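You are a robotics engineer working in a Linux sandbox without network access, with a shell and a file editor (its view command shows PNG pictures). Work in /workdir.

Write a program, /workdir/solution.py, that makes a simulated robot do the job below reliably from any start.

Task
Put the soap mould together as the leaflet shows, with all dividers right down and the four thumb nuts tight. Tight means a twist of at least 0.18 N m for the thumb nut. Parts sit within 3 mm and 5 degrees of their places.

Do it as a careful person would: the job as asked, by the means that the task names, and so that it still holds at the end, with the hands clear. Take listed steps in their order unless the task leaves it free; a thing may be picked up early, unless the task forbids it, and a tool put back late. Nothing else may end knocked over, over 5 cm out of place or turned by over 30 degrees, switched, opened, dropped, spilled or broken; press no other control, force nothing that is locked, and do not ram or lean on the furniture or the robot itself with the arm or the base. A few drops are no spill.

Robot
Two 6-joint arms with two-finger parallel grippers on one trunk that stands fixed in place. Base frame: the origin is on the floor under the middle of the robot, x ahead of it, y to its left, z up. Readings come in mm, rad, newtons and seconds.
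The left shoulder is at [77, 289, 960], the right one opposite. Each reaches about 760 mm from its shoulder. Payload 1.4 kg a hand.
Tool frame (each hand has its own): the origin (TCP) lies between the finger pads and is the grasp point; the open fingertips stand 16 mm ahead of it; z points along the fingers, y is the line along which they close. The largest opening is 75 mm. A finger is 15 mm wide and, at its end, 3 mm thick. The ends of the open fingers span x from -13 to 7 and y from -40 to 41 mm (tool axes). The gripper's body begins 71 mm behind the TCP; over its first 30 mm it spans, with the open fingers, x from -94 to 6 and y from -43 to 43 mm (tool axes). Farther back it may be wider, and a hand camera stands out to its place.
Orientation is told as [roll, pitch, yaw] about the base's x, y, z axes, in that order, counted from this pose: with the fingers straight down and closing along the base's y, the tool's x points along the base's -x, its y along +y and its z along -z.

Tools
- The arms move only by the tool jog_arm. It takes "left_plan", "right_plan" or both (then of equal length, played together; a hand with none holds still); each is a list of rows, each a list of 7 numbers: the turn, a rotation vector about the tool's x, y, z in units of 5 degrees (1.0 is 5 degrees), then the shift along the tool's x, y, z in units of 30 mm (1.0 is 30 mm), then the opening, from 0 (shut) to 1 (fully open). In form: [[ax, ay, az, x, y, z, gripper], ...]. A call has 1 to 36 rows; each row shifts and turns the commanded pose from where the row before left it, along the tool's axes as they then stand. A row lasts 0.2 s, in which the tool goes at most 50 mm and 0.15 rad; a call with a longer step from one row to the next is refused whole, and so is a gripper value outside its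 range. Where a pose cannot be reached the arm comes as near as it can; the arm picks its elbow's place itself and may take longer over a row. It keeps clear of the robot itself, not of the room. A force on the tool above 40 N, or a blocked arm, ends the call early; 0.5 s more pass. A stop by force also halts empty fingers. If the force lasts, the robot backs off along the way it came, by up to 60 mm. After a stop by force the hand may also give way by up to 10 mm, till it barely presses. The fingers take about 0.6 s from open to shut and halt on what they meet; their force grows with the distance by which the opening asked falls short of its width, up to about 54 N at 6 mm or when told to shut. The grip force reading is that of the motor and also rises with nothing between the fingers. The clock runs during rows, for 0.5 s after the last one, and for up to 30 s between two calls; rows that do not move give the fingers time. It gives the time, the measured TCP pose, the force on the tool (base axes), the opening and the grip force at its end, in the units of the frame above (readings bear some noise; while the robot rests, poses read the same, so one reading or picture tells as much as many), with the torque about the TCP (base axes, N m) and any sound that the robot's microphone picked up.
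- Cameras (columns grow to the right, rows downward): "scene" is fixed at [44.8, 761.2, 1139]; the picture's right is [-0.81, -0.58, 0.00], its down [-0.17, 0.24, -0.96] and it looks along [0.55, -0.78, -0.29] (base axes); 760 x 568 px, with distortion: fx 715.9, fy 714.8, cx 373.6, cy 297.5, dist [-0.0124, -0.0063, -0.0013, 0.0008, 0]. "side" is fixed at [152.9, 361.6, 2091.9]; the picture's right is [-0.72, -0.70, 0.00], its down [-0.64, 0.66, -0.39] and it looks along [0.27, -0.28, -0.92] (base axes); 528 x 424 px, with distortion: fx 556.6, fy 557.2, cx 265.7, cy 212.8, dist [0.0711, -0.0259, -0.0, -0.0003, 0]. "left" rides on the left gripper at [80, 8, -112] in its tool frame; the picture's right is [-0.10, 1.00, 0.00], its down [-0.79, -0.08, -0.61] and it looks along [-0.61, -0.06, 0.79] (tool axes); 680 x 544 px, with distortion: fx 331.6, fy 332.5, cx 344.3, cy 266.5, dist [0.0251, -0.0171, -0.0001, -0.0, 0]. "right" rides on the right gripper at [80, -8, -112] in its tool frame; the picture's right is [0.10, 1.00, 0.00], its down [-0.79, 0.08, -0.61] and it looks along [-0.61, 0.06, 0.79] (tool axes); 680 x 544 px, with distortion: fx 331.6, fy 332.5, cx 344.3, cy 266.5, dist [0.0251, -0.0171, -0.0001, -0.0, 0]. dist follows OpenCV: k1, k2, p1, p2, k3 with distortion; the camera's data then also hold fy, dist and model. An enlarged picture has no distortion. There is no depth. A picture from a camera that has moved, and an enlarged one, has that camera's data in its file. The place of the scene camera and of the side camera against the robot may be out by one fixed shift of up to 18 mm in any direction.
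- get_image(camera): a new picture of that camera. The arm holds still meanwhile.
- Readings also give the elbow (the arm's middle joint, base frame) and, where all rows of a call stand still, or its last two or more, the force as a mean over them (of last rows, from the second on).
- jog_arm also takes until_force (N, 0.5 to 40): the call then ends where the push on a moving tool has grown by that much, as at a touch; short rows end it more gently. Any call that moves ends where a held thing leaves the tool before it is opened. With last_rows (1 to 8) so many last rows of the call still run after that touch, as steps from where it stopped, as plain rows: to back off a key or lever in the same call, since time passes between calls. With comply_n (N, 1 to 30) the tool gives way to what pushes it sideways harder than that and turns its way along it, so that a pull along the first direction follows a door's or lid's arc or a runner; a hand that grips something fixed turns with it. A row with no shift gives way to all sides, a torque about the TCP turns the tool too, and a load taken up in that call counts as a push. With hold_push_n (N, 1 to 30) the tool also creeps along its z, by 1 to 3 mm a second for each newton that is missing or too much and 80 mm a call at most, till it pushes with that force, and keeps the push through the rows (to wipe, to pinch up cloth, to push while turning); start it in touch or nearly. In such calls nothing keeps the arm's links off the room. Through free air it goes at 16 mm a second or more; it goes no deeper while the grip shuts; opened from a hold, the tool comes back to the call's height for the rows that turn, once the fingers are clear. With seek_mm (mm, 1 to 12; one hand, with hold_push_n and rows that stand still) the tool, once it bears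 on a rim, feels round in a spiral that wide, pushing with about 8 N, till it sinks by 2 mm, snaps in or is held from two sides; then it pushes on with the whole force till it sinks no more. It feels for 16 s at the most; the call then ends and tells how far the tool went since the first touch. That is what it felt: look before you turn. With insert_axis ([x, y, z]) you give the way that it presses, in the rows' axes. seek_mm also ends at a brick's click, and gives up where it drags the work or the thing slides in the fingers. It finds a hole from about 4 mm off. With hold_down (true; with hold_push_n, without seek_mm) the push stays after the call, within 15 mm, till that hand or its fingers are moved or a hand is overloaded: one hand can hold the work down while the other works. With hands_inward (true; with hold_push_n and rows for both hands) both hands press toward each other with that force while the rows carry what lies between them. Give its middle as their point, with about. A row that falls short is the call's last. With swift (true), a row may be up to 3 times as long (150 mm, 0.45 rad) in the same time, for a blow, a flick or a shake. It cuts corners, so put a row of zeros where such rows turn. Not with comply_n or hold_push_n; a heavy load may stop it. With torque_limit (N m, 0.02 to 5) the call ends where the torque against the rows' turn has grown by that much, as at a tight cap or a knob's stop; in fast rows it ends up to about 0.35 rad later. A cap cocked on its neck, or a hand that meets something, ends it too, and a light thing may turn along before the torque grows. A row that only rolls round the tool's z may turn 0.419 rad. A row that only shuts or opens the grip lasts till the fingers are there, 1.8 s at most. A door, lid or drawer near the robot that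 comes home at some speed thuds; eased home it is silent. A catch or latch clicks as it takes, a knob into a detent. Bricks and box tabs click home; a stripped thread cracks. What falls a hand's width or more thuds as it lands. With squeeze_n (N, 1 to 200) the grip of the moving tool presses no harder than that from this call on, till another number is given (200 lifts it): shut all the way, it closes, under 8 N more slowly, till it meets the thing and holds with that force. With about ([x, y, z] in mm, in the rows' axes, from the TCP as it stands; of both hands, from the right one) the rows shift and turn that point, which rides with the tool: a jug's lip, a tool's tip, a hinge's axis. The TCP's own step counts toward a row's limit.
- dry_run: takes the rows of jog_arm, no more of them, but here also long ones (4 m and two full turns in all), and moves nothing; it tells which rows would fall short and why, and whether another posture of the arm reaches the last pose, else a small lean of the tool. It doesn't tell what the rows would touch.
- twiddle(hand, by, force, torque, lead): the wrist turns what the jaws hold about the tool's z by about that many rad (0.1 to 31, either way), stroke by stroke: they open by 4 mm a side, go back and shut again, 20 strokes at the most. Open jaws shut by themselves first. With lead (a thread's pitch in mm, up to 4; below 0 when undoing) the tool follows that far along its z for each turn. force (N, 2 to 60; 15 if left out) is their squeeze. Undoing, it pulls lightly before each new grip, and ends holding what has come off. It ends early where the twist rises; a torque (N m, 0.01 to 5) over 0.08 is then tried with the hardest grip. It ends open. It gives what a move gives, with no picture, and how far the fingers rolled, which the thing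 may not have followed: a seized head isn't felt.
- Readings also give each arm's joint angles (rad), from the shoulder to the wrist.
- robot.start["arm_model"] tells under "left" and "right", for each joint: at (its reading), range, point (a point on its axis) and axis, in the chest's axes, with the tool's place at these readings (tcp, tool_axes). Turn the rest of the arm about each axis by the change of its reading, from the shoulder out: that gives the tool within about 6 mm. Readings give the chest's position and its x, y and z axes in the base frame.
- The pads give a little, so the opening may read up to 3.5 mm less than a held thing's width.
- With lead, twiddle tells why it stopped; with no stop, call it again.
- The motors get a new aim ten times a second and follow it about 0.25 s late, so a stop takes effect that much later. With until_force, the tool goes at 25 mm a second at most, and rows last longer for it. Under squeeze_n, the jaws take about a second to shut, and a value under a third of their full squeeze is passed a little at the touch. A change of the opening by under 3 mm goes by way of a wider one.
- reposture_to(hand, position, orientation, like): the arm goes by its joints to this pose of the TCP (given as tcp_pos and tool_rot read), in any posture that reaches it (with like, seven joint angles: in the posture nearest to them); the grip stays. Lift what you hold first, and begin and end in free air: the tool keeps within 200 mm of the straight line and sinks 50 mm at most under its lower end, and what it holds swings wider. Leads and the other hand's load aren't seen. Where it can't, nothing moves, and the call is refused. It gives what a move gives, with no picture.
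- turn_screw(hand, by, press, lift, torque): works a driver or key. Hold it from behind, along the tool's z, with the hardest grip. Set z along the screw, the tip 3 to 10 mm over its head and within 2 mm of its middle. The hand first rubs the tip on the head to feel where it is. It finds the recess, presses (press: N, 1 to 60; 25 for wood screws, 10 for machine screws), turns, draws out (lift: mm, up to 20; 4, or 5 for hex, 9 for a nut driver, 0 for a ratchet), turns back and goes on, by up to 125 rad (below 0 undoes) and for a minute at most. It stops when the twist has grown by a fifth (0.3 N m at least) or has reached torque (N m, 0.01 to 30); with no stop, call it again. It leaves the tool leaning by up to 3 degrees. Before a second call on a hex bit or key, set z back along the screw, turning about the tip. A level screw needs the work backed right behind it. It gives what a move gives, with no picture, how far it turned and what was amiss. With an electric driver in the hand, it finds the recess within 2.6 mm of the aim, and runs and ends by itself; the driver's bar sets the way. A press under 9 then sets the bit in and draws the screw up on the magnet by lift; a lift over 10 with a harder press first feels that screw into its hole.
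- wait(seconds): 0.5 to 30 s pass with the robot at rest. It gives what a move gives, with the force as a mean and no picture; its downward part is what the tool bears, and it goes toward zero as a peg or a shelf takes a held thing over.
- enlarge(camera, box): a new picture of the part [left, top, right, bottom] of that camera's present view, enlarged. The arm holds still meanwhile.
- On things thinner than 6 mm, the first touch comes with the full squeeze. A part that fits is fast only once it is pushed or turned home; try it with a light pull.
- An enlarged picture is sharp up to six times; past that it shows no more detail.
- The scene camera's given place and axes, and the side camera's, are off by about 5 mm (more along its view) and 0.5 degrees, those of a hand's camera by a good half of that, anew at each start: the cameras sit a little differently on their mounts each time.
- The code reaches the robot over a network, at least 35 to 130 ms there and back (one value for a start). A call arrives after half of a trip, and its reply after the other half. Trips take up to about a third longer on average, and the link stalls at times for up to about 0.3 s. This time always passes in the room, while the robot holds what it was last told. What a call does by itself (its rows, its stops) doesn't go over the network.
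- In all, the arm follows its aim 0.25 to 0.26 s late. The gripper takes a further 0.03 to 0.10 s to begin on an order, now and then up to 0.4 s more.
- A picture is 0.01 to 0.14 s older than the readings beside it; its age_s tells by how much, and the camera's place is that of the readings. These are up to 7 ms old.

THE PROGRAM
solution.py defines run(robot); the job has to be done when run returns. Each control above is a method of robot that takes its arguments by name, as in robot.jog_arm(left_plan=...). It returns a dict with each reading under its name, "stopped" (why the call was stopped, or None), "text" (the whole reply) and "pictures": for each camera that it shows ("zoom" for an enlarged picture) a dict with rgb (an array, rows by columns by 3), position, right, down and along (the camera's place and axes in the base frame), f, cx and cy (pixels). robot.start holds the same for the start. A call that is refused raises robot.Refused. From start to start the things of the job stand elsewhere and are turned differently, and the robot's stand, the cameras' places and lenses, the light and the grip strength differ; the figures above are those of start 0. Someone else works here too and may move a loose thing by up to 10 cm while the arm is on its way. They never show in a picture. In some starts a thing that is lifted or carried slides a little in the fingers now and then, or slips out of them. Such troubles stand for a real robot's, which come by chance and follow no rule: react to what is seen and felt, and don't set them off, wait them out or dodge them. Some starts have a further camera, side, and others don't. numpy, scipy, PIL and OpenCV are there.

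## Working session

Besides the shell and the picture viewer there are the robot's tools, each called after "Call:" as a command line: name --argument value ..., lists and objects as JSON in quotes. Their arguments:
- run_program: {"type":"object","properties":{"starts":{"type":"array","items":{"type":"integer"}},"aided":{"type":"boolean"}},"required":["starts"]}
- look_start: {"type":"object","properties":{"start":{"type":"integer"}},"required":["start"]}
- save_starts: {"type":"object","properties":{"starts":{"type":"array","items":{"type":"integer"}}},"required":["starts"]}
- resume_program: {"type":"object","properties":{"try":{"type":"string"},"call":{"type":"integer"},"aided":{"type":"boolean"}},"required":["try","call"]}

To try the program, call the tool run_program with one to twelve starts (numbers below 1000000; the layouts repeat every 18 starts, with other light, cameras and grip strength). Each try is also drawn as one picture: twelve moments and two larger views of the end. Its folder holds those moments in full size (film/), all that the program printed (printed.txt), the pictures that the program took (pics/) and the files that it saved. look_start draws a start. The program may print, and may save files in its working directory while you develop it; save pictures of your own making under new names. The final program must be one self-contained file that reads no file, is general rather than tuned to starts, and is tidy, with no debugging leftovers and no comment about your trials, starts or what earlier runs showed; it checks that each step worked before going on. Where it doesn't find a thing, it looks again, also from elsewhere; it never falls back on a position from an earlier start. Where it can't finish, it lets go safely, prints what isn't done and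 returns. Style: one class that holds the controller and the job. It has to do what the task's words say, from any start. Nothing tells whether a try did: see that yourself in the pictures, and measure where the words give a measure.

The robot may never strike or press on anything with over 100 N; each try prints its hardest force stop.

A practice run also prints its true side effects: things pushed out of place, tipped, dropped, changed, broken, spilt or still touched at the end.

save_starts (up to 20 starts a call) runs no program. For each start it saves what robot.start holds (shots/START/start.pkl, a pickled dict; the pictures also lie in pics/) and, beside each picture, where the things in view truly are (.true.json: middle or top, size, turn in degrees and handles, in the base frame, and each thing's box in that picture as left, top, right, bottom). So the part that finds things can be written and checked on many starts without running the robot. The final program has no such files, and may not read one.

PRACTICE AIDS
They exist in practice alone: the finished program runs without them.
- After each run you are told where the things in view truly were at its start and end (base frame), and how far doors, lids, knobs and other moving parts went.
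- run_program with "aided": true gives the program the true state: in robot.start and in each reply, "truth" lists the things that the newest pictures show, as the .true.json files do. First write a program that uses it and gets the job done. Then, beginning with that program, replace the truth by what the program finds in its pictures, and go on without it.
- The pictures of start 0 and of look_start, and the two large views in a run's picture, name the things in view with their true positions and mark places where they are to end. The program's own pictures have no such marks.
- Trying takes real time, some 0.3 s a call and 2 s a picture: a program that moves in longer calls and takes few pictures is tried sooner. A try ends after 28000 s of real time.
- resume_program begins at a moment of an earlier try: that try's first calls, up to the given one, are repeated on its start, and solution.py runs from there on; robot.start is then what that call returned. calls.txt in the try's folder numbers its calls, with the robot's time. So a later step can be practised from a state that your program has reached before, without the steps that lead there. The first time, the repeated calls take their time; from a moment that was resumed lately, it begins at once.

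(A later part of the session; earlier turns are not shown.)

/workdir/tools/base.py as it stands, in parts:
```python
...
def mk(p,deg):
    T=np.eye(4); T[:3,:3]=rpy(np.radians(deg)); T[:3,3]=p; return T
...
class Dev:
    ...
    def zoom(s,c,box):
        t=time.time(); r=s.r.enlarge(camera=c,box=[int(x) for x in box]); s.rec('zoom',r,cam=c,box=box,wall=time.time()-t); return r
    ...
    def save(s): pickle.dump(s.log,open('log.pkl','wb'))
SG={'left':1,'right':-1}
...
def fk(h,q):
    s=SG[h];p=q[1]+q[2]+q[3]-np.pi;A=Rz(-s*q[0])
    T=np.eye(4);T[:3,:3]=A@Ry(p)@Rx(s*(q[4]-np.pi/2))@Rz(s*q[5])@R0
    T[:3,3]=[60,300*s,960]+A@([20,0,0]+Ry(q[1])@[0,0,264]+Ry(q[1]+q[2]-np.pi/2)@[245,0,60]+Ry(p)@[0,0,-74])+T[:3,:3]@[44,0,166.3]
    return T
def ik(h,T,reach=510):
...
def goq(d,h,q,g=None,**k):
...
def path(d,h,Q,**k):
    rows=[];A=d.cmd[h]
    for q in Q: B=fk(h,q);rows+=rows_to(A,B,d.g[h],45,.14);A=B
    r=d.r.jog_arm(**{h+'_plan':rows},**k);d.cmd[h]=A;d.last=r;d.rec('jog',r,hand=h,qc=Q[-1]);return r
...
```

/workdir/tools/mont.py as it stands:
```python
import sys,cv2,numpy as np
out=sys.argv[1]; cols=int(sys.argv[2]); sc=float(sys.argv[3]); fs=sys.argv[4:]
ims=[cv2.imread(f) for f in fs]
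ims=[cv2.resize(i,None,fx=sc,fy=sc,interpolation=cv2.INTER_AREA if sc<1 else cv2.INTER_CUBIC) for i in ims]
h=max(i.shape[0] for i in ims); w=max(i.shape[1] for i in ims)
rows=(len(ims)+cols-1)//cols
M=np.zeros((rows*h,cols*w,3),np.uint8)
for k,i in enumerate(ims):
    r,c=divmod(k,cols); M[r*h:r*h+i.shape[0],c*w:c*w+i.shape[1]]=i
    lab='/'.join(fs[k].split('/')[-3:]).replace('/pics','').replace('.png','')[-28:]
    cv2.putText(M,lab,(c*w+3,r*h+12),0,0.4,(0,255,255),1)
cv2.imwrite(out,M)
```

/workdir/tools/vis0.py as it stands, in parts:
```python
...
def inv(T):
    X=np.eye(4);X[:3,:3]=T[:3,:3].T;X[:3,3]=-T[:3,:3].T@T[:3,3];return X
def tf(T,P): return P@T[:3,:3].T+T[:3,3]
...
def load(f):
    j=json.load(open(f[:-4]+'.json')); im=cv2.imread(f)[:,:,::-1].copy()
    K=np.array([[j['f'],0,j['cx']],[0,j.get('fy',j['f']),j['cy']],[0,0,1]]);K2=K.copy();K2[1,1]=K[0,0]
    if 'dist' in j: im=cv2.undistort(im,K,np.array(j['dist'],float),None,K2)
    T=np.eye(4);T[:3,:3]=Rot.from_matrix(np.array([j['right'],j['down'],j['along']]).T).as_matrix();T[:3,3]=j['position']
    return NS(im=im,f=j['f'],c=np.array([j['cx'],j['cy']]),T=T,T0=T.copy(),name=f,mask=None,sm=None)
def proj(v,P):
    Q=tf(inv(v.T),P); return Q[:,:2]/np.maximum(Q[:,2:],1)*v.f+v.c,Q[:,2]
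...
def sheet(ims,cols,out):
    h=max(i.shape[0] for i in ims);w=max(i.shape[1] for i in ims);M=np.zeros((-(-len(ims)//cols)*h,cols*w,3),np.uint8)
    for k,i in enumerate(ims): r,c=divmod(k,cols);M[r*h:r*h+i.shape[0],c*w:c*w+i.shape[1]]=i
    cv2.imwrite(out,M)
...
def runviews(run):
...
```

```bash
cd /workdir
cat > tools/fing.py <<'E'
import sys;sys.path.insert(0,'tools')
from vis0 import *
np.set_printoptions(precision=2)
for s in range(18):
    r=pickle.load(open(f'shots/{s}/start.pkl','rb'));print(s,r['chest position'],[(fk(h,np.array(r[h+'_joint angles'])[J])[:3,3]-r[h+'_tcp_pos']).round(0) for h in SG],end=' | ')
V=runviews('runs/005_start14');pv,pb,g=pickle.load(open('v/p6.pkl','rb'));pv=dict(pv)
board=[T for k,T in pb if k=='board'][0]
print()
for k,T in pb: print(k,(inv(board)@T)[:3,3])
def back(v,uv,z):
    d=v.T[:3,:3]@np.r_[(np.array(uv)-v.c)/v.f,1];return tf(inv(board),(v.T[:3,3]+d*(z-v.T[2,3])/d[2])[None])[0]
for v in V:
    n=int(v.name[-12:-9])
    if v.name in pv: v.T=pv[v.name]
    if n==20: print('short pegs',[back(v,u,764) for u in[(130,158),(172,160),(170,188),(128,186),(487,190),(530,192),(530,232),(485,230)]])
    if n==37: print('pegs',[back(v,u,764) for u in[(205,15),(255,8),(258,40),(212,48),(282,258),(320,255),(323,278),(290,285),(345,445),(380,443),(380,465),(350,470)]])
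# finger outline: intersect rays with the plane x=7 of the tool
ims=[]
for v in V:
    n=int(v.name[-12:-9])
    if n in(25,27,32,57,60,64):
        im=v.im[:,:,::-1].copy();v0=NS(T=v.T0,f=v.f,c=v.c)
        F=[(16,3),(0,6),(-8,8.5),(-20,15),(-45,27),(-60,30),(-71,30)]
        for s in(-1,1):
            P=np.array([(7,s*(v.w/2+y),z) for z,y in F]+[(7,s*v.w/2,-71),(7,s*v.w/2,16),(-8,s*v.w/2,16),(-13,s*v.w/2,6),(-35,s*v.w/2,-20),(-60,s*v.w/2,-45),(-94,s*v.w/2,-62)])
            cv2.polylines(im,[proj(v0,tf(v.tool,P))[0].astype(np.int32)],False,(0,255,0),1)
        ims.append(im)
sheet(ims,3,'v/a.png')
E
python3 tools/fing.py
```

```text
0 [0.0, 0.1, 960.2] [array([ 0., -0.,  0.]), array([ 0., -1., -0.])] | 1 [-0.0, -0.0, 960.1] [array([0., 0., 0.]), array([ 0.,  0., -0.])] | 2 [-0.2, 0.0, 959.9] [array([ 0.,  0., -0.]), array([ 0.,  1., -0.])] | 3 [-0.1, -0.0, 959.9] [array([0., 0., 0.]), array([0., 0., 0.])] | 4 [0.0, -0.0, 960.2] [array([-0., -0.,  0.]), array([-0.,  0.,  0.])] | 5 [0.2, -0.0, 959.9] [array([-0., -0.,  0.]), array([-0., -0., -0.])] | 6 [-0.0, 0.1, 960.0] [array([-0., -0.,  0.]), array([ 0., -0.,  0.])] | 7 [-0.0, -0.0, 960.1] [array([ 0.,  0., -0.]), array([-0.,  0.,  0.])] | 8 [0.2, 0.0, 960.0] [array([-0.,  0., -0.]), array([-0., -0., -1.])] | 9 [0.1, -0.0, 960.0] [array([-0.,  0., -0.]), array([0., 0., 0.])] | 10 [0.2, -0.0, 960.0] [array([ 0., -0.,  0.]), array([ 0., -0., -0.])] | 11 [0.1, -0.1, 960.0] [array([ 0., -0.,  0.]), array([ 0.,  0., -0.])] | 12 [0.2, -0.0, 959.9] [array([-0.,  0., -0.]), array([ 0., -0.,  0.])] | 13 [-0.2, -0.1, 960.0] [array([ 0.,  0., -0.]), array([ 0., -0., -0.])] | 14 [-0.1, 0.0, 960.1] [array([-0.,  0., -0.]), array([ 0., -0.,  0.])] | 15 [-0.0, -0.1, 960.1] [array([ 0., -0.,  0.]), array([ 0., -0., -0.])] | 16 [0.1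, -0.2, 959.8] [array([-0., -0., -0.]), array([0., 0., 0.])] | 17 [0.1, 0.1, 960.0] [array([0., 0., 0.]), array([ 0., -0., -0.])] | 
long [-294.89  -20.06   27.8 ]
base [ 0.03 30.12 15.64]
end [294.98  39.98  19.89]
end [329.66 180.39  17.27]
board [0. 0. 0.]
side [-294.88   39.85   19.91]
side [-294.96   99.82   19.92]
short [-239.47 -100.13   27.98]
short [240.03 -99.97  28.19]
nut [280.95 -68.92   8.67]
nut [180.   -30.91   8.6 ]
nut [319.96 -13.92   8.54]
short pegs [array([ 286.63, -109.7 ,   17.89]), array([ 277.02, -110.57,   17.89]), array([ 277.98, -103.48,   17.89]), array([ 287.89, -102.59,   17.89]), array([ 203.97, -113.47,   17.92]), array([ 193.96, -114.39,   17.92]), array([ 190.92, -104.21,   17.91]), array([ 201.87, -103.19,   17.91])]
pegs [array([-207.58,  -29.75,   17.99]), array([-219.78,  -29.77,   18.  ]), array([-218.29,  -23.59,   17.99]), array([-206.73,  -23.25,   17.99]), array([-207.36,   25.9 ,   17.97]), array([-218.02,   26.3 ,   17.97]), array([-216.98,   32.42,   17.96]), array([-207.18,   33.24,   17.96]), array([-208.32,   83.54,   17.94]), array([-219.53,   84.13,   17.94]), array([-217.48,   91.79,   17.93]), array([-207.37,   92.45,   17.93])]
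```

View /workdir/v/a.png

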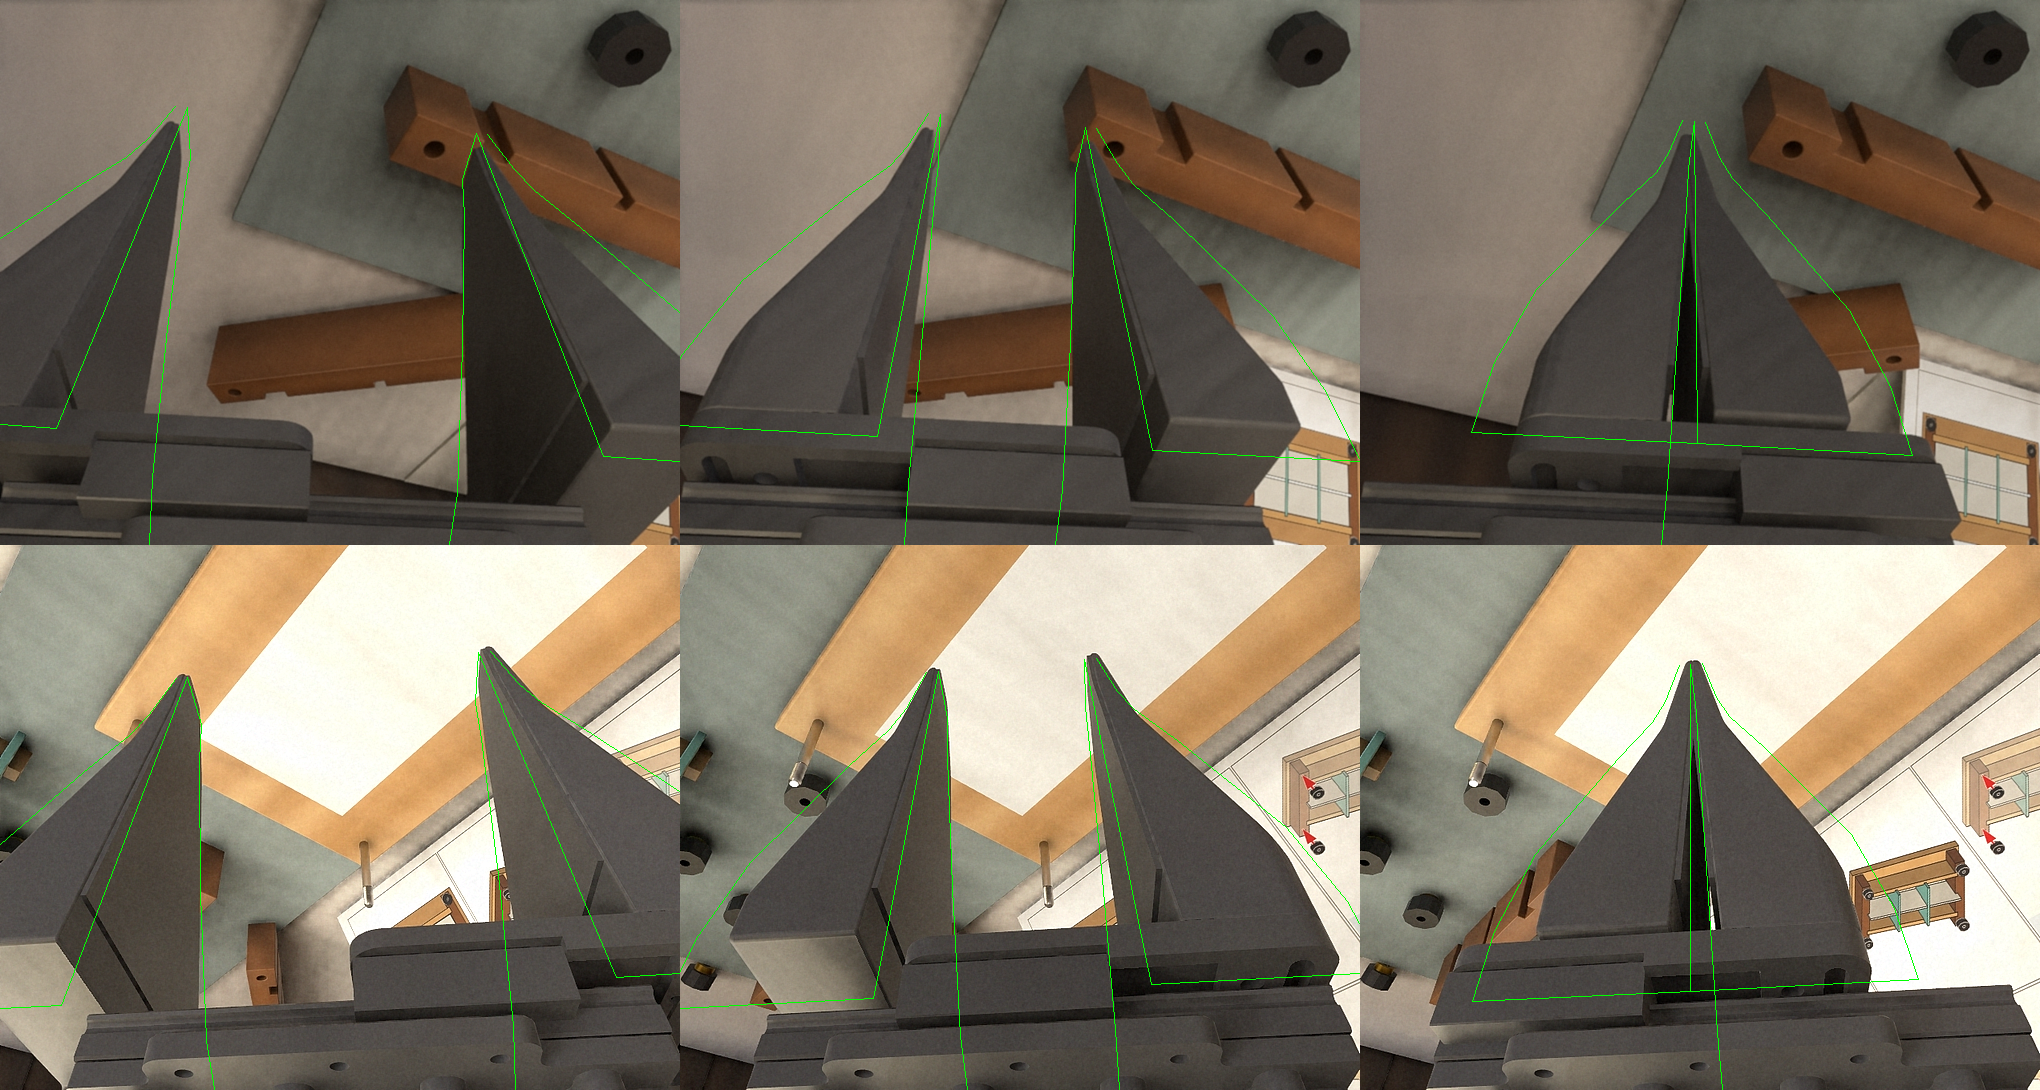

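```bash
cd /workdir
cat tools/base.py > solution.py; cat >> solution.py <<'E'
SURVEY=[((330,120,1040),(0,-15,-15)),((380,190,960),(0,-5,-60)),((370,70,970),(-15,-12,25)),((420,370,1020),(0,-20,10)),((290,360,1000),(0,5,35)),((400,250,1000),(15,-15,50)),((320,310,1040),(0,-15,0))]
def run(robot):
    d=Dev(robot)
    def P(h,k):
        p,a=SURVEY[k];s=SG[h];return ik(h,mk([p[0],p[1]*s,p[2]],[a[0]*s,a[1],a[2]*s]))
    for h in SG: goq(d,h,P(h,-1),g=0)
    for h in SG:
        for k in range(len(SURVEY)):
            r=goq(d,h,P(h,k),still=2)
            if 'leant' in r['text'] or r['stopped']: print(h,k,r['text'][:200])
            r=d.zoom(h,[0,0,680,420])
    print(r['pictures']['zoom']['rgb'].shape,r['pictures']['zoom']['f'])
    d.save()
E
python3 -c "
from solution import *
for p,a in SURVEY: print(ik('left',mk(p,a)))"
```

```text
[0.6 0.2 1.4 1.3 1.7 0.3]
[ 0.4  0.3  1.5  1.2  1.5 -0.7]
[0.6 0.2 1.6 1.  1.6 1. ]
[-0.2  0.2  1.4  1.2  1.6 -0. ]
[-0.3  0.1  1.7  1.5  1.5  0.3]
None
[-0.  -0.1  1.7  1.3  1.6 -0. ]
```

Call:
run_program --starts '[0,4]'

```text
start 0: the program crashed; ended at 16 s after 12 calls; force stops 0; side effects: none; picture: runs/008_start0/film.png
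truly, at the start (base frame, mm): mould base middle [584.0, 27.0, 779.0], turned -89.0 degrees; mould end middle [721.0, -286.0, 765.0], turned -136.0 degrees; mould side middle [650.0, 323.0, 766.0], turned -89.0 degrees; short divider middle [451.0, 265.0, 774.0], turned -89.0 degrees; mould end middle [585.0, -238.0, 766.0], turned -78.0 degrees; mould side middle [590.0, 322.0, 766.0], turned -89.0 degrees; short divider middle [457.0, -215.0, 774.0], turned -89.0 degrees; long divider middle [530.0, 321.0, 774.0], turned -89.0 degrees; thumb nut middle [527.0, -179.0, 755.0], turned -89.0 degrees; thumb nut middle [501.0, -227.0, 755.0], turned -116.0 degrees; thumb nut middle [527.0, -391.0, 755.0], turned 137.0 degrees; thumb nut middle [576.0, -446.0, 748.0], turned -110.0 degrees; mould kit board middle [554.0, 26.0, 752.0], turned -89.0 degrees
truly, at the end (base frame, mm): mould base middle [584.0, 27.0, 779.0], turned -89.0 degrees; mould end middle [721.0, -286.0, 765.0], turned -136.0 degrees; mould side middle [650.0, 323.0, 766.0], turned -89.0 degrees; short divider middle [451.0, 265.0, 774.0], turned -89.0 degrees; mould end middle [585.0, -238.0, 766.0], turned -78.0 degrees; mould side middle [590.0, 322.0, 766.0], turned -89.0 degrees; short divider middle [457.0, -215.0, 774.0], turned -89.0 degrees; long divider middle [530.0, 321.0, 774.0], turned -89.0 degrees; thumb nut middle [527.0, -179.0, 755.0], turned -89.0 degrees; thumb nut middle [501.0, -227.0, 755.0], turned -116.0 degrees; thumb nut middle [527.0, -391.0, 755.0], turned 137.0 degrees; thumb nut middle [576.0, -446.0, 748.0], turned -110.0 degrees
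Traceback (most recent call last):
  File "solution.py", line 97, in run
    r=goq(d,h,P(h,k),still=2)
  File "solution.py", line 61, in goq
    Ts=[fk(h,q0+(q-q0)*(i+1)/n) for i in range(n)]; rows=[];A=d.cmd[h]
                 ~^~~
TypeError: unsupported operand type(s) for -: 'NoneType' and 'float'

start 4: the program crashed; ended at 16 s after 12 calls; force stops 0; side effects: none; picture: runs/008_start4/film.png
truly, at the start (base frame, mm): mould base middle [525.0, -29.0, 779.0], turned -89.0 degrees; mould end middle [630.0, -426.0, 766.0], turned 61.0 degrees; mould side middle [672.0, 319.0, 750.0], turned -108.0 degrees; short divider middle [393.0, 210.0, 774.0], turned -89.0 degrees; mould end middle [616.0, -288.0, 766.0], turned -180.0 degrees; mould side middle [532.0, 266.0, 766.0], turned -89.0 degrees; short divider middle [397.0, -270.0, 774.0], turned -89.0 degrees; long divider middle [472.0, 266.0, 774.0], turned -89.0 degrees; thumb nut middle [441.0, -203.0, 755.0], turned 165.0 degrees; thumb nut middle [448.0, -278.0, 755.0], turned -127.0 degrees; thumb nut middle [420.0, -390.0, 755.0], turned -120.0 degrees; thumb nut middle [508.0, -405.0, 755.0], turned 47.0 degrees; mould kit board middle [495.0, -29.0, 752.0], turned -89.0 degrees
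truly, at the end (base frame, mm): mould base middle [525.0, -29.0, 779.0], turned -89.0 degrees; mould end middle [630.0, -426.0, 766.0], turned 61.0 degrees; mould side middle [672.0, 319.0, 750.0], turned -108.0 degrees; short divider middle [393.0, 210.0, 774.0], turned -89.0 degrees; mould end middle [616.0, -288.0, 766.0], turned -180.0 degrees; mould side middle [532.0, 266.0, 766.0], turned -89.0 degrees; short divider middle [397.0, -270.0, 774.0], turned -89.0 degrees; long divider middle [472.0, 266.0, 774.0], turned -89.0 degrees; thumb nut middle [441.0, -203.0, 755.0], turned 165.0 degrees; thumb nut middle [448.0, -278.0, 755.0], turned -127.0 degrees; thumb nut middle [420.0, -390.0, 755.0], turned -120.0 degrees; thumb nut middle [508.0, -405.0, 755.0], turned 47.0 degrees; mould kit board middle [495.0, -29.0, 752.0], turned -89.0 degrees
Traceback (most recent call last):
  File "solution.py", line 97, in run
    r=goq(d,h,P(h,k),still=2)
  File "solution.py", line 61, in goq
    Ts=[fk(h,q0+(q-q0)*(i+1)/n) for i in range(n)]; rows=[];A=d.cmd[h]
                 ~^~~
TypeError: unsupported operand type(s) for -: 'NoneType' and 'float'
```

```bash
cd /workdir; sed -i 's/((400,250,1000),(15,-15,50))/((400,250,990),(-12,-12,50))/' solution.py; python3 -c "
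from solution import *
for p,a in SURVEY: assert ik('left',mk(p,a)) is not None"
```

```text
(no output)
```

Call:
run_program --starts '[0,1,2,3,4,5,6,7,8,9,10,11]'

```text
start 0: the program ran to its end; ended at 37 s after 30 calls; force stops 0; side effects: none; picture: runs/009_start0/film.png
truly, at the start (base frame, mm): mould base middle [584.0, 27.0, 779.0], turned -89.0 degrees; mould end middle [721.0, -286.0, 765.0], turned -136.0 degrees; mould side middle [650.0, 323.0, 766.0], turned -89.0 degrees; short divider middle [451.0, 265.0, 774.0], turned -89.0 degrees; mould end middle [585.0, -238.0, 766.0], turned -78.0 degrees; mould side middle [590.0, 322.0, 766.0], turned -89.0 degrees; short divider middle [457.0, -215.0, 774.0], turned -89.0 degrees; long divider middle [530.0, 321.0, 774.0], turned -89.0 degrees; thumb nut middle [527.0, -179.0, 755.0], turned -89.0 degrees; thumb nut middle [501.0, -227.0, 755.0], turned -116.0 degrees; thumb nut middle [527.0, -391.0, 755.0], turned 137.0 degrees; thumb nut middle [576.0, -446.0, 748.0], turned -110.0 degrees; mould kit board middle [554.0, 26.0, 752.0], turned -89.0 degrees
truly, at the end (base frame, mm): mould base middle [584.0, 27.0, 779.0], turned -89.0 degrees; mould end middle [721.0, -286.0, 765.0], turned -136.0 degrees; mould side middle [650.0, 323.0, 766.0], turned -89.0 degrees; short divider middle [451.0, 265.0, 774.0], turned -89.0 degrees; mould end middle [585.0, -238.0, 766.0], turned -78.0 degrees; mould side middle [590.0, 322.0, 766.0], turned -89.0 degrees; short divider middle [457.0, -215.0, 774.0], turned -89.0 degrees; long divider middle [530.0, 321.0, 774.0], turned -89.0 degrees; thumb nut middle [527.0, -179.0, 755.0], turned -89.0 degrees; thumb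 nut middle [501.0, -227.0, 755.0], turned -116.0 degrees; thumb nut middle [527.0, -391.0, 755.0], turned 137.0 degrees; thumb nut middle [576.0, -446.0, 748.0], turned -110.0 degrees
(545, 680, 3) 329.2

start 1: the program ran to its end; ended at 37 s after 30 calls; force stops 0; side effects: none; picture: runs/009_start1/film.png
truly, at the start (base frame, mm): mould base middle [477.0, 75.0, 779.0], turned -90.0 degrees; mould end middle [694.0, -196.0, 764.0], turned 160.0 degrees; mould side middle [680.0, 426.0, 764.0], turned 59.0 degrees; short divider middle [406.0, 318.0, 774.0], turned -90.0 degrees; mould end middle [419.0, -387.0, 764.0], turned 67.0 degrees; mould side middle [546.0, 373.0, 766.0], turned -90.0 degrees; short divider middle [406.0, -162.0, 774.0], turned -90.0 degrees; long divider middle [486.0, 373.0, 774.0], turned -90.0 degrees; thumb nut middle [495.0, -112.0, 755.0], turned -46.0 degrees; thumb nut middle [476.0, -187.0, 755.0], turned -90.0 degrees; thumb nut middle [476.0, -247.0, 755.0], turned -90.0 degrees; thumb nut middle [622.0, -313.0, 755.0], turned -131.0 degrees; mould kit board middle [506.0, 78.0, 752.0], turned -90.0 degrees
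truly, at the end (base frame, mm): mould base middle [477.0, 75.0, 779.0], turned -90.0 degrees; mould end middle [694.0, -196.0, 764.0], turned 160.0 degrees; mould side middle [680.0, 426.0, 764.0], turned 59.0 degrees; short divider middle [406.0, 318.0, 774.0], turned -90.0 degrees; mould end middle [419.0, -387.0, 764.0], turned 67.0 degrees; mould side middle [546.0, 373.0, 766.0], turned -90.0 degrees; short divider middle [406.0, -162.0, 774.0], turned -90.0 degrees; long divider middle [486.0, 373.0, 774.0], turned -90.0 degrees; thumb nut middle [495.0, -112.0, 755.0], turned -46.0 degrees; thumb nut middle [476.0, -187.0, 755.0], turned -90.0 degrees; thumb nut middle [476.0, -247.0, 755.0], turned -90.0 degrees; thumb nut middle [622.0, -313.0, 755.0], turned -131.0 degrees; mould kit board middle [506.0, 78.0, 752.0], turned -90.0 degrees
(545, 680, 3) 329.2

start 2: the program ran to its end; ended at 37 s after 30 calls; force stops 0; side effects: none; picture: runs/009_start2/film.png
truly, at the start (base frame, mm): mould base middle [542.0, -7.0, 779.0], turned 93.0 degrees; mould end middle [673.0, -305.0, 765.0], turned 33.0 degrees; mould side middle [703.0, 225.0, 764.0], turned 9.0 degrees; short divider middle [406.0, 218.0, 774.0], turned -90.0 degrees; mould end middle [549.0, -302.0, 766.0], turned 93.0 degrees; mould side middle [546.0, 273.0, 766.0], turned -90.0 degrees; short divider middle [406.0, -262.0, 774.0], turned -90.0 degrees; long divider middle [486.0, 273.0, 774.0], turned -90.0 degrees; thumb nut middle [437.0, -240.0, 755.0], turned 73.0 degrees; thumb nut middle [499.0, -336.0, 755.0], turned -13.0 degrees; thumb nut middle [451.0, -352.0, 755.0], turned -114.0 degrees; thumb nut middle [590.0, -436.0, 755.0], turned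 157.0 degrees; mould kit board middle [506.0, -22.0, 752.0], turned -90.0 degrees
truly, at the end (base frame, mm): mould base middle [542.0, -7.0, 779.0], turned 93.0 degrees; mould end middle [673.0, -305.0, 765.0], turned 33.0 degrees; mould side middle [703.0, 225.0, 764.0], turned 9.0 degrees; short divider middle [406.0, 218.0, 774.0], turned -90.0 degrees; mould end middle [549.0, -302.0, 766.0], turned 93.0 degrees; mould side middle [546.0, 273.0, 766.0], turned -90.0 degrees; short divider middle [406.0, -262.0, 774.0], turned -90.0 degrees; long divider middle [486.0, 273.0, 774.0], turned -90.0 degrees; thumb nut middle [437.0, -240.0, 755.0], turned 73.0 degrees; thumb nut middle [499.0, -336.0, 755.0], turned -13.0 degrees; thumb nut middle [451.0, -352.0, 755.0], turned -114.0 degrees; thumb nut middle [590.0, -436.0, 755.0], turned 157.0 degrees
(545, 680, 3) 329.2

start 3: the program ran to its end; ended at 37 s after 30 calls; force stops 0; side effects: none; picture: runs/009_start3/film.png
truly, at the start (base frame, mm): mould base middle [577.0, 39.0, 779.0], turned -91.0 degrees; mould end middle [678.0, -330.0, 766.0], turned -72.0 degrees; mould side middle [728.0, 307.0, 765.0], turned 3.0 degrees; short divider middle [450.0, 281.0, 774.0], turned -91.0 degrees; mould end middle [583.0, -256.0, 766.0], turned -91.0 degrees; mould side middle [481.0, 409.0, 766.0], turned 91.0 degrees; short divider middle [444.0, -199.0, 774.0], turned -91.0 degrees; long divider middle [531.0, 335.0, 774.0], turned -91.0 degrees; thumb nut middle [514.0, -165.0, 755.0], turned -91.0 degrees; thumb nut middle [510.0, -215.0, 755.0], turned -147.0 degrees; thumb nut middle [513.0, -285.0, 755.0], turned -91.0 degrees; thumb nut middle [458.0, -316.0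, 755.0], turned 14.0 degrees; mould kit board middle [547.0, 39.0, 752.0], turned -91.0 degrees
truly, at the end (base frame, mm): mould base middle [577.0, 39.0, 779.0], turned -91.0 degrees; mould end middle [678.0, -330.0, 766.0], turned -72.0 degrees; mould side middle [728.0, 307.0, 765.0], turned 3.0 degrees; short divider middle [450.0, 281.0, 774.0], turned -91.0 degrees; mould end middle [583.0, -256.0, 766.0], turned -91.0 degrees; mould side middle [481.0, 409.0, 766.0], turned 91.0 degrees; short divider middle [444.0, -199.0, 774.0], turned -91.0 degrees; long divider middle [531.0, 335.0, 774.0], turned -91.0 degrees; thumb nut middle [514.0, -165.0, 755.0], turned -91.0 degrees; thumb nut middle [510.0, -215.0, 755.0], turned -147.0 degrees; thumb nut middle [513.0, -285.0, 755.0], turned -91.0 degrees; thumb nut middle [458.0, -316.0, 755.0], turned 14.0 degrees
(545, 680, 3) 329.2

start 4: the program ran to its end; ended at 38 s after 30 calls; force stops 0; side effects: none; picture: runs/009_start4/film.png
truly, at the start (base frame, mm): mould base middle [525.0, -29.0, 779.0], turned -89.0 degrees; mould end middle [630.0, -426.0, 766.0], turned 61.0 degrees; mould side middle [672.0, 319.0, 750.0], turned -108.0 degrees; short divider middle [393.0, 210.0, 774.0], turned -89.0 degrees; mould end middle [616.0, -288.0, 766.0], turned -180.0 degrees; mould side middle [532.0, 266.0, 766.0], turned -89.0 degrees; short divider middle [397.0, -270.0, 774.0], turned -89.0 degrees; long divider middle [472.0, 266.0, 774.0], turned -89.0 degrees; thumb nut middle [441.0, -203.0, 755.0], turned 165.0 degrees; thumb nut middle [448.0, -278.0, 755.0], turned -127.0 degrees; thumb nut middle [420.0, -390.0, 755.0], turned -120.0 degrees; thumb nut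 middle [508.0, -405.0, 755.0], turned 47.0 degrees; mould kit board middle [495.0, -29.0, 752.0], turned -89.0 degrees
truly, at the end (base frame, mm): mould base middle [525.0, -29.0, 779.0], turned -89.0 degrees; mould end middle [630.0, -426.0, 766.0], turned 61.0 degrees; mould side middle [672.0, 319.0, 750.0], turned -108.0 degrees; short divider middle [393.0, 210.0, 774.0], turned -89.0 degrees; mould end middle [616.0, -288.0, 766.0], turned -180.0 degrees; mould side middle [532.0, 266.0, 766.0], turned -89.0 degrees; short divider middle [397.0, -270.0, 774.0], turned -89.0 degrees; long divider middle [472.0, 266.0, 774.0], turned -89.0 degrees; thumb nut middle [441.0, -203.0, 755.0], turned 165.0 degrees; thumb nut middle [448.0, -278.0, 755.0], turned -127.0 degrees; thumb nut middle [420.0, -390.0, 755.0], turned -120.0 degrees; thumb nut middle [508.0, -405.0, 755.0], turned 47.0 degrees; mould kit board middle [495.0, -29.0, 752.0], turned -89.0 degrees
(545, 680, 3) 329.2

start 5: the program ran to its end; ended at 37 s after 30 calls; force stops 0; side effects: none; picture: runs/009_start5/film.png
truly, at the start (base frame, mm): mould base middle [516.0, 29.0, 779.0], turned 84.0 degrees; mould end middle [630.0, -357.0, 766.0], turned -96.0 degrees; mould side middle [606.0, 323.0, 766.0], turned -90.0 degrees; short divider middle [406.0, 268.0, 774.0], turned -90.0 degrees; mould end middle [571.0, -323.0, 766.0], turned 87.0 degrees; mould side middle [546.0, 323.0, 766.0], turned -90.0 degrees; short divider middle [406.0, -212.0, 774.0], turned -90.0 degrees; long divider middle [486.0, 323.0, 774.0], turned -90.0 degrees; thumb nut middle [546.0, -174.0, 755.0], turned -126.0 degrees; thumb nut middle [476.0, -237.0, 755.0], turned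 -90.0 degrees; thumb nut middle [436.0, -304.0, 755.0], turned 37.0 degrees; thumb nut middle [500.0, -388.0, 755.0], turned -18.0 degrees; mould kit board middle [506.0, 28.0, 752.0], turned -90.0 degrees
truly, at the end (base frame, mm): mould base middle [516.0, 29.0, 779.0], turned 84.0 degrees; mould end middle [630.0, -357.0, 766.0], turned -96.0 degrees; mould side middle [606.0, 323.0, 766.0], turned -90.0 degrees; short divider middle [406.0, 268.0, 774.0], turned -90.0 degrees; mould end middle [571.0, -323.0, 766.0], turned 87.0 degrees; mould side middle [546.0, 323.0, 766.0], turned -90.0 degrees; short divider middle [406.0, -212.0, 774.0], turned -90.0 degrees; long divider middle [486.0, 323.0, 774.0], turned -90.0 degrees; thumb nut middle [546.0, -174.0, 755.0], turned -126.0 degrees; thumb nut middle [476.0, -237.0, 755.0], turned -90.0 degrees; thumb nut middle [436.0, -304.0, 755.0], turned 37.0 degrees; thumb nut middle [500.0, -388.0, 755.0], turned -18.0 degrees; mould kit board middle [506.0, 28.0, 752.0], turned -90.0 degrees
(545, 680, 3) 329.2

start 6: the program ran to its end; ended at 36 s after 30 calls; force stops 0; side effects: none; picture: runs/009_start6/film.png
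truly, at the start (base frame, mm): mould base middle [485.0, 70.0, 779.0], turned -91.0 degrees; mould end middle [631.0, -260.0, 764.0], turned -132.0 degrees; mould side middle [618.0, 424.0, 765.0], turned -63.0 degrees; short divider middle [357.0, 311.0, 774.0], turned -91.0 degrees; mould end middle [491.0, -225.0, 766.0], turned -91.0 degrees; mould side middle [498.0, 365.0, 766.0], turned -91.0 degrees; short divider middle [352.0, -169.0, 774.0], turned -91.0 degrees; long divider middle [438.0, 365.0, 774.0], turned -91.0 degrees; thumb nut middle [422.0, -135.0, 755.0], turned -91.0 degrees; thumb nut middle [395.0, -249.0, 755.0], turned 93.0 degrees; thumb nut middle [443.0, -269.0, 755.0], turned 100.0 degrees; thumb nut middle [529.0, -435.0, 748.0], turned 175.0 degrees; mould kit board middle [455.0, 70.0, 752.0], turned -91.0 degrees; soap mould leaflet middle [712.0, 70.0, 873.0], turned -90.0 degrees
truly, at the end (base frame, mm): mould base middle [485.0, 70.0, 779.0], turned -91.0 degrees; mould end middle [631.0, -260.0, 764.0], turned -132.0 degrees; mould side middle [618.0, 424.0, 765.0], turned -63.0 degrees; short divider middle [357.0, 311.0, 774.0], turned -91.0 degrees; mould end middle [491.0, -225.0, 766.0], turned -91.0 degrees; mould side middle [498.0, 365.0, 766.0], turned -91.0 degrees; short divider middle [352.0, -169.0, 774.0], turned -91.0 degrees; long divider middle [438.0, 365.0, 774.0], turned -91.0 degrees; thumb nut middle [422.0, -135.0, 755.0], turned -91.0 degrees; thumb nut middle [395.0, -249.0, 755.0], turned 93.0 degrees; thumb nut middle [443.0, -269.0, 755.0], turned 100.0 degrees; thumb nut middle [529.0, -435.0, 748.0], turned 175.0 degrees; mould kit board middle [455.0, 70.0, 752.0], turned -91.0 degrees
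(545, 680, 3) 329.2

start 7: the program ran to its end; ended at 36 s after 30 calls; force stops 0; side effects: none; picture: runs/009_start7/film.png
truly, at the start (base frame, mm): mould base middle [531.0, -61.0, 779.0], turned -89.0 degrees; mould end middle [608.0, -391.0, 766.0], turned 80.0 degrees; mould side middle [619.0, 310.0, 766.0], turned -103.0 degrees; short divider middle [397.0, 177.0, 774.0], turned -89.0 degrees; mould end middle [545.0, -356.0, 766.0], turned -89.0 degrees; mould side middle [536.0, 234.0, 766.0], turned -89.0 degrees; short divider middle [404.0, -303.0, 774.0], turned -89.0 degrees; long divider middle [476.0, 233.0, 774.0], turned -89.0 degrees; thumb nut middle [483.0, -293.0, 755.0], turned -170.0 degrees; thumb nut middle [503.0, -340.0, 755.0], turned 162.0 degrees; thumb nut middle [499.0, -399.0, 755.0], turned 37.0 degrees; thumb nut middle [429.0, -433.0, 755.0], turned 140.0 degrees; mould kit board middle [501.0, -61.0, 752.0], turned -89.0 degrees
truly, at the end (base frame, mm): mould base middle [531.0, -61.0, 779.0], turned -89.0 degrees; mould end middle [608.0, -391.0, 766.0], turned 80.0 degrees; mould side middle [619.0, 310.0, 766.0], turned -103.0 degrees; short divider middle [397.0, 177.0, 774.0], turned -89.0 degrees; mould end middle [545.0, -356.0, 766.0], turned -89.0 degrees; mould side middle [536.0, 234.0, 766.0], turned -89.0 degrees; short divider middle [404.0, -303.0, 774.0], turned -89.0 degrees; long divider middle [476.0, 233.0, 774.0], turned -89.0 degrees; thumb nut middle [483.0, -293.0, 755.0], turned -170.0 degrees; thumb nut middle [503.0, -340.0, 755.0], turned 162.0 degrees; thumb nut middle [499.0, -399.0, 755.0], turned 37.0 degrees; thumb nut middle [429.0, -433.0, 755.0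], turned 140.0 degrees; mould kit board middle [501.0, -61.0, 752.0], turned -89.0 degrees
(545, 680, 3) 329.2

start 8: the program ran to its end; ended at 38 s after 30 calls; force stops 0; side effects: none; picture: runs/009_start8/film.png
truly, at the start (base frame, mm): mould base middle [502.0, 104.0, 779.0], turned 170.0 degrees; mould end middle [530.0, -408.0, 760.0], turned 158.0 degrees; mould side middle [715.0, 411.0, 764.0], turned -139.0 degrees; short divider middle [406.0, 318.0, 774.0], turned -90.0 degrees; mould end middle [531.0, -234.0, 766.0], turned 95.0 degrees; mould side middle [546.0, 373.0, 766.0], turned -90.0 degrees; short divider middle [406.0, -162.0, 774.0], turned -90.0 degrees; long divider middle [486.0, 373.0, 774.0], turned -90.0 degrees; thumb nut middle [543.0, -101.0, 755.0], turned -156.0 degrees; thumb nut middle [476.0, -187.0, 755.0], turned -90.0 degrees; thumb nut middle [484.0, -263.0, 755.0], turned -166.0 degrees; thumb nut middle [476.0, -307.0, 755.0], turned -90.0 degrees; mould kit board middle [506.0, 78.0, 752.0], turned -90.0 degrees
truly, at the end (base frame, mm): mould base middle [502.0, 104.0, 779.0], turned 170.0 degrees; mould end middle [530.0, -408.0, 760.0], turned 158.0 degrees; mould side middle [715.0, 411.0, 764.0], turned -139.0 degrees; short divider middle [406.0, 318.0, 774.0], turned -90.0 degrees; mould end middle [531.0, -234.0, 766.0], turned 95.0 degrees; mould side middle [546.0, 373.0, 766.0], turned -90.0 degrees; short divider middle [406.0, -162.0, 774.0], turned -90.0 degrees; long divider middle [486.0, 373.0, 774.0], turned -90.0 degrees; thumb nut middle [543.0, -101.0, 755.0], turned -156.0 degrees; thumb nut middle [476.0, -187.0, 755.0], turned -90.0 degrees; thumb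 nut middle [484.0, -263.0, 755.0], turned -166.0 degrees; thumb nut middle [476.0, -307.0, 755.0], turned -90.0 degrees; mould kit board middle [506.0, 78.0, 752.0], turned -90.0 degrees
(545, 680, 3) 329.2

start 9: the program ran to its end; ended at 37 s after 30 calls; force stops 0; side effects: none; picture: runs/009_start9/film.png
truly, at the start (base frame, mm): mould base middle [493.0, 77.0, 779.0], turned -90.0 degrees; mould end middle [652.0, -196.0, 764.0], turned -24.0 degrees; mould side middle [587.0, 387.0, 766.0], turned 158.0 degrees; short divider middle [363.0, 317.0, 774.0], turned -90.0 degrees; mould end middle [504.0, -218.0, 766.0], turned -90.0 degrees; mould side middle [302.0, 291.0, 760.0], turned -83.0 degrees; short divider middle [363.0, -163.0, 774.0], turned -90.0 degrees; long divider middle [443.0, 372.0, 774.0], turned -90.0 degrees; thumb nut middle [396.0, -128.0, 755.0], turned -179.0 degrees; thumb nut middle [455.0, -222.0, 755.0], turned 92.0 degrees; thumb nut middle [423.0, -274.0, 755.0], turned -96.0 degrees; thumb nut middle [431.0, -350.0, 755.0], turned 9.0 degrees; mould kit board middle [463.0, 77.0, 752.0], turned -90.0 degrees
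truly, at the end (base frame, mm): mould base middle [493.0, 77.0, 779.0], turned -90.0 degrees; mould end middle [652.0, -196.0, 764.0], turned -24.0 degrees; mould side middle [587.0, 387.0, 766.0], turned 158.0 degrees; short divider middle [363.0, 317.0, 774.0], turned -90.0 degrees; mould end middle [504.0, -218.0, 766.0], turned -90.0 degrees; mould side middle [302.0, 291.0, 760.0], turned -83.0 degrees; short divider middle [363.0, -163.0, 774.0], turned -90.0 degrees; long divider middle [443.0, 372.0, 774.0], turned -90.0 degrees; thumb nut middle [396.0, -128.0, 755.0], turned -179.0 degrees; thumb nut middle [455.0, -222.0, 755.0], turned 92.0 degrees; thumb nut middle [423.0, -274.0, 755.0], turned -96.0 degrees; thumb nut middle [431.0, -350.0, 755.0], turned 9.0 degrees; mould kit board middle [463.0, 77.0, 752.0], turned -90.0 degrees
(545, 680, 3) 329.2

start 10: the program ran to its end; ended at 36 s after 30 calls; force stops 0; side effects: none; picture: runs/009_start10/film.png
truly, at the start (base frame, mm): mould base middle [440.0, 83.0, 779.0], turned -91.0 degrees; mould end middle [436.0, -374.0, 763.0], turned -5.0 degrees; mould side middle [545.0, 375.0, 766.0], turned -89.0 degrees; short divider middle [346.0, 317.0, 774.0], turned -89.0 degrees; mould end middle [554.0, -229.0, 766.0], turned -141.0 degrees; mould side middle [485.0, 374.0, 766.0], turned -89.0 degrees; short divider middle [353.0, -163.0, 774.0], turned -89.0 degrees; long divider middle [425.0, 373.0, 774.0], turned -89.0 degrees; thumb nut middle [387.0, -120.0, 755.0], turned 165.0 degrees; thumb nut middle [414.0, -194.0, 755.0], turned 165.0 degrees; thumb nut middle [424.0, -247.0, 755.0], turned -89.0 degrees; thumb nut middle [381.0, -267.0, 755.0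], turned 139.0 degrees; mould kit board middle [449.0, 79.0, 752.0], turned -89.0 degrees; soap mould leaflet middle [717.0, 78.0, 873.0], turned -90.0 degrees
truly, at the end (base frame, mm): mould base middle [440.0, 83.0, 779.0], turned -91.0 degrees; mould end middle [436.0, -374.0, 763.0], turned -5.0 degrees; mould side middle [545.0, 375.0, 766.0], turned -89.0 degrees; short divider middle [346.0, 317.0, 774.0], turned -89.0 degrees; mould end middle [554.0, -229.0, 766.0], turned -141.0 degrees; mould side middle [485.0, 374.0, 766.0], turned -89.0 degrees; short divider middle [353.0, -163.0, 774.0], turned -89.0 degrees; long divider middle [425.0, 373.0, 774.0], turned -89.0 degrees; thumb nut middle [387.0, -120.0, 755.0], turned 165.0 degrees; thumb nut middle [414.0, -194.0, 755.0], turned 165.0 degrees; thumb nut middle [424.0, -247.0, 755.0], turned -89.0 degrees; thumb nut middle [381.0, -267.0, 755.0], turned 139.0 degrees; mould kit board middle [449.0, 79.0, 752.0], turned -89.0 degrees
(545, 680, 3) 329.2

start 11: the program ran to its end; ended at 36 s after 30 calls; force stops 0; side effects: none; picture: runs/009_start11/film.png
truly, at the start (base frame, mm): mould base middle [507.0, -30.0, 779.0], turned 0.0 degrees; mould end middle [658.0, -348.0, 765.0], turned -66.0 degrees; mould side middle [459.0, 296.0, 766.0], turned 93.0 degrees; short divider middle [413.0, 237.0, 774.0], turned -91.0 degrees; mould end middle [552.0, -363.0, 766.0], turned 97.0 degrees; mould side middle [682.0, 322.0, 764.0], turned 63.0 degrees; short divider middle [407.0, -243.0, 774.0], turned -91.0 degrees; long divider middle [493.0, 291.0, 774.0], turned -91.0 degrees; thumb nut middle [455.0, -187.0, 755.0], turned -51.0 degrees; thumb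 nut middle [465.0, -296.0, 755.0], turned -136.0 degrees; thumb nut middle [440.0, -373.0, 755.0], turned -70.0 degrees; thumb nut middle [491.0, -463.0, 748.0], turned -175.0 degrees; mould kit board middle [510.0, -4.0, 752.0], turned -91.0 degrees
truly, at the end (base frame, mm): mould base middle [507.0, -30.0, 779.0], turned 0.0 degrees; mould end middle [658.0, -348.0, 765.0], turned -66.0 degrees; mould side middle [459.0, 296.0, 766.0], turned 93.0 degrees; short divider middle [413.0, 237.0, 774.0], turned -91.0 degrees; mould end middle [552.0, -363.0, 766.0], turned 97.0 degrees; mould side middle [682.0, 322.0, 764.0], turned 63.0 degrees; short divider middle [407.0, -243.0, 774.0], turned -91.0 degrees; long divider middle [493.0, 291.0, 774.0], turned -91.0 degrees; thumb nut middle [455.0, -187.0, 755.0], turned -51.0 degrees; thumb nut middle [465.0, -296.0, 755.0], turned -136.0 degrees; thumb nut middle [440.0, -373.0, 755.0], turned -70.0 degrees; thumb nut middle [491.0, -463.0, 748.0], turned -175.0 degrees
(545, 680, 3) 329.2
```

```bash
cd /workdir; cat runs/009_start*/printed.txt; python3 tools/mont.py v/a.png 4 0.6 $(ls runs/009_start0/pics/*zoom.png)
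```

```text
(545, 680, 3) 329.2
(545, 680, 3) 329.2
(545, 680, 3) 329.2
(545, 680, 3) 329.2
(545, 680, 3) 329.2
(545, 680, 3) 329.2
(545, 680, 3) 329.2
(545, 680, 3) 329.2
(545, 680, 3) 329.2
(545, 680, 3) 329.2
(545, 680, 3) 329.2
(545, 680, 3) 329.2
```

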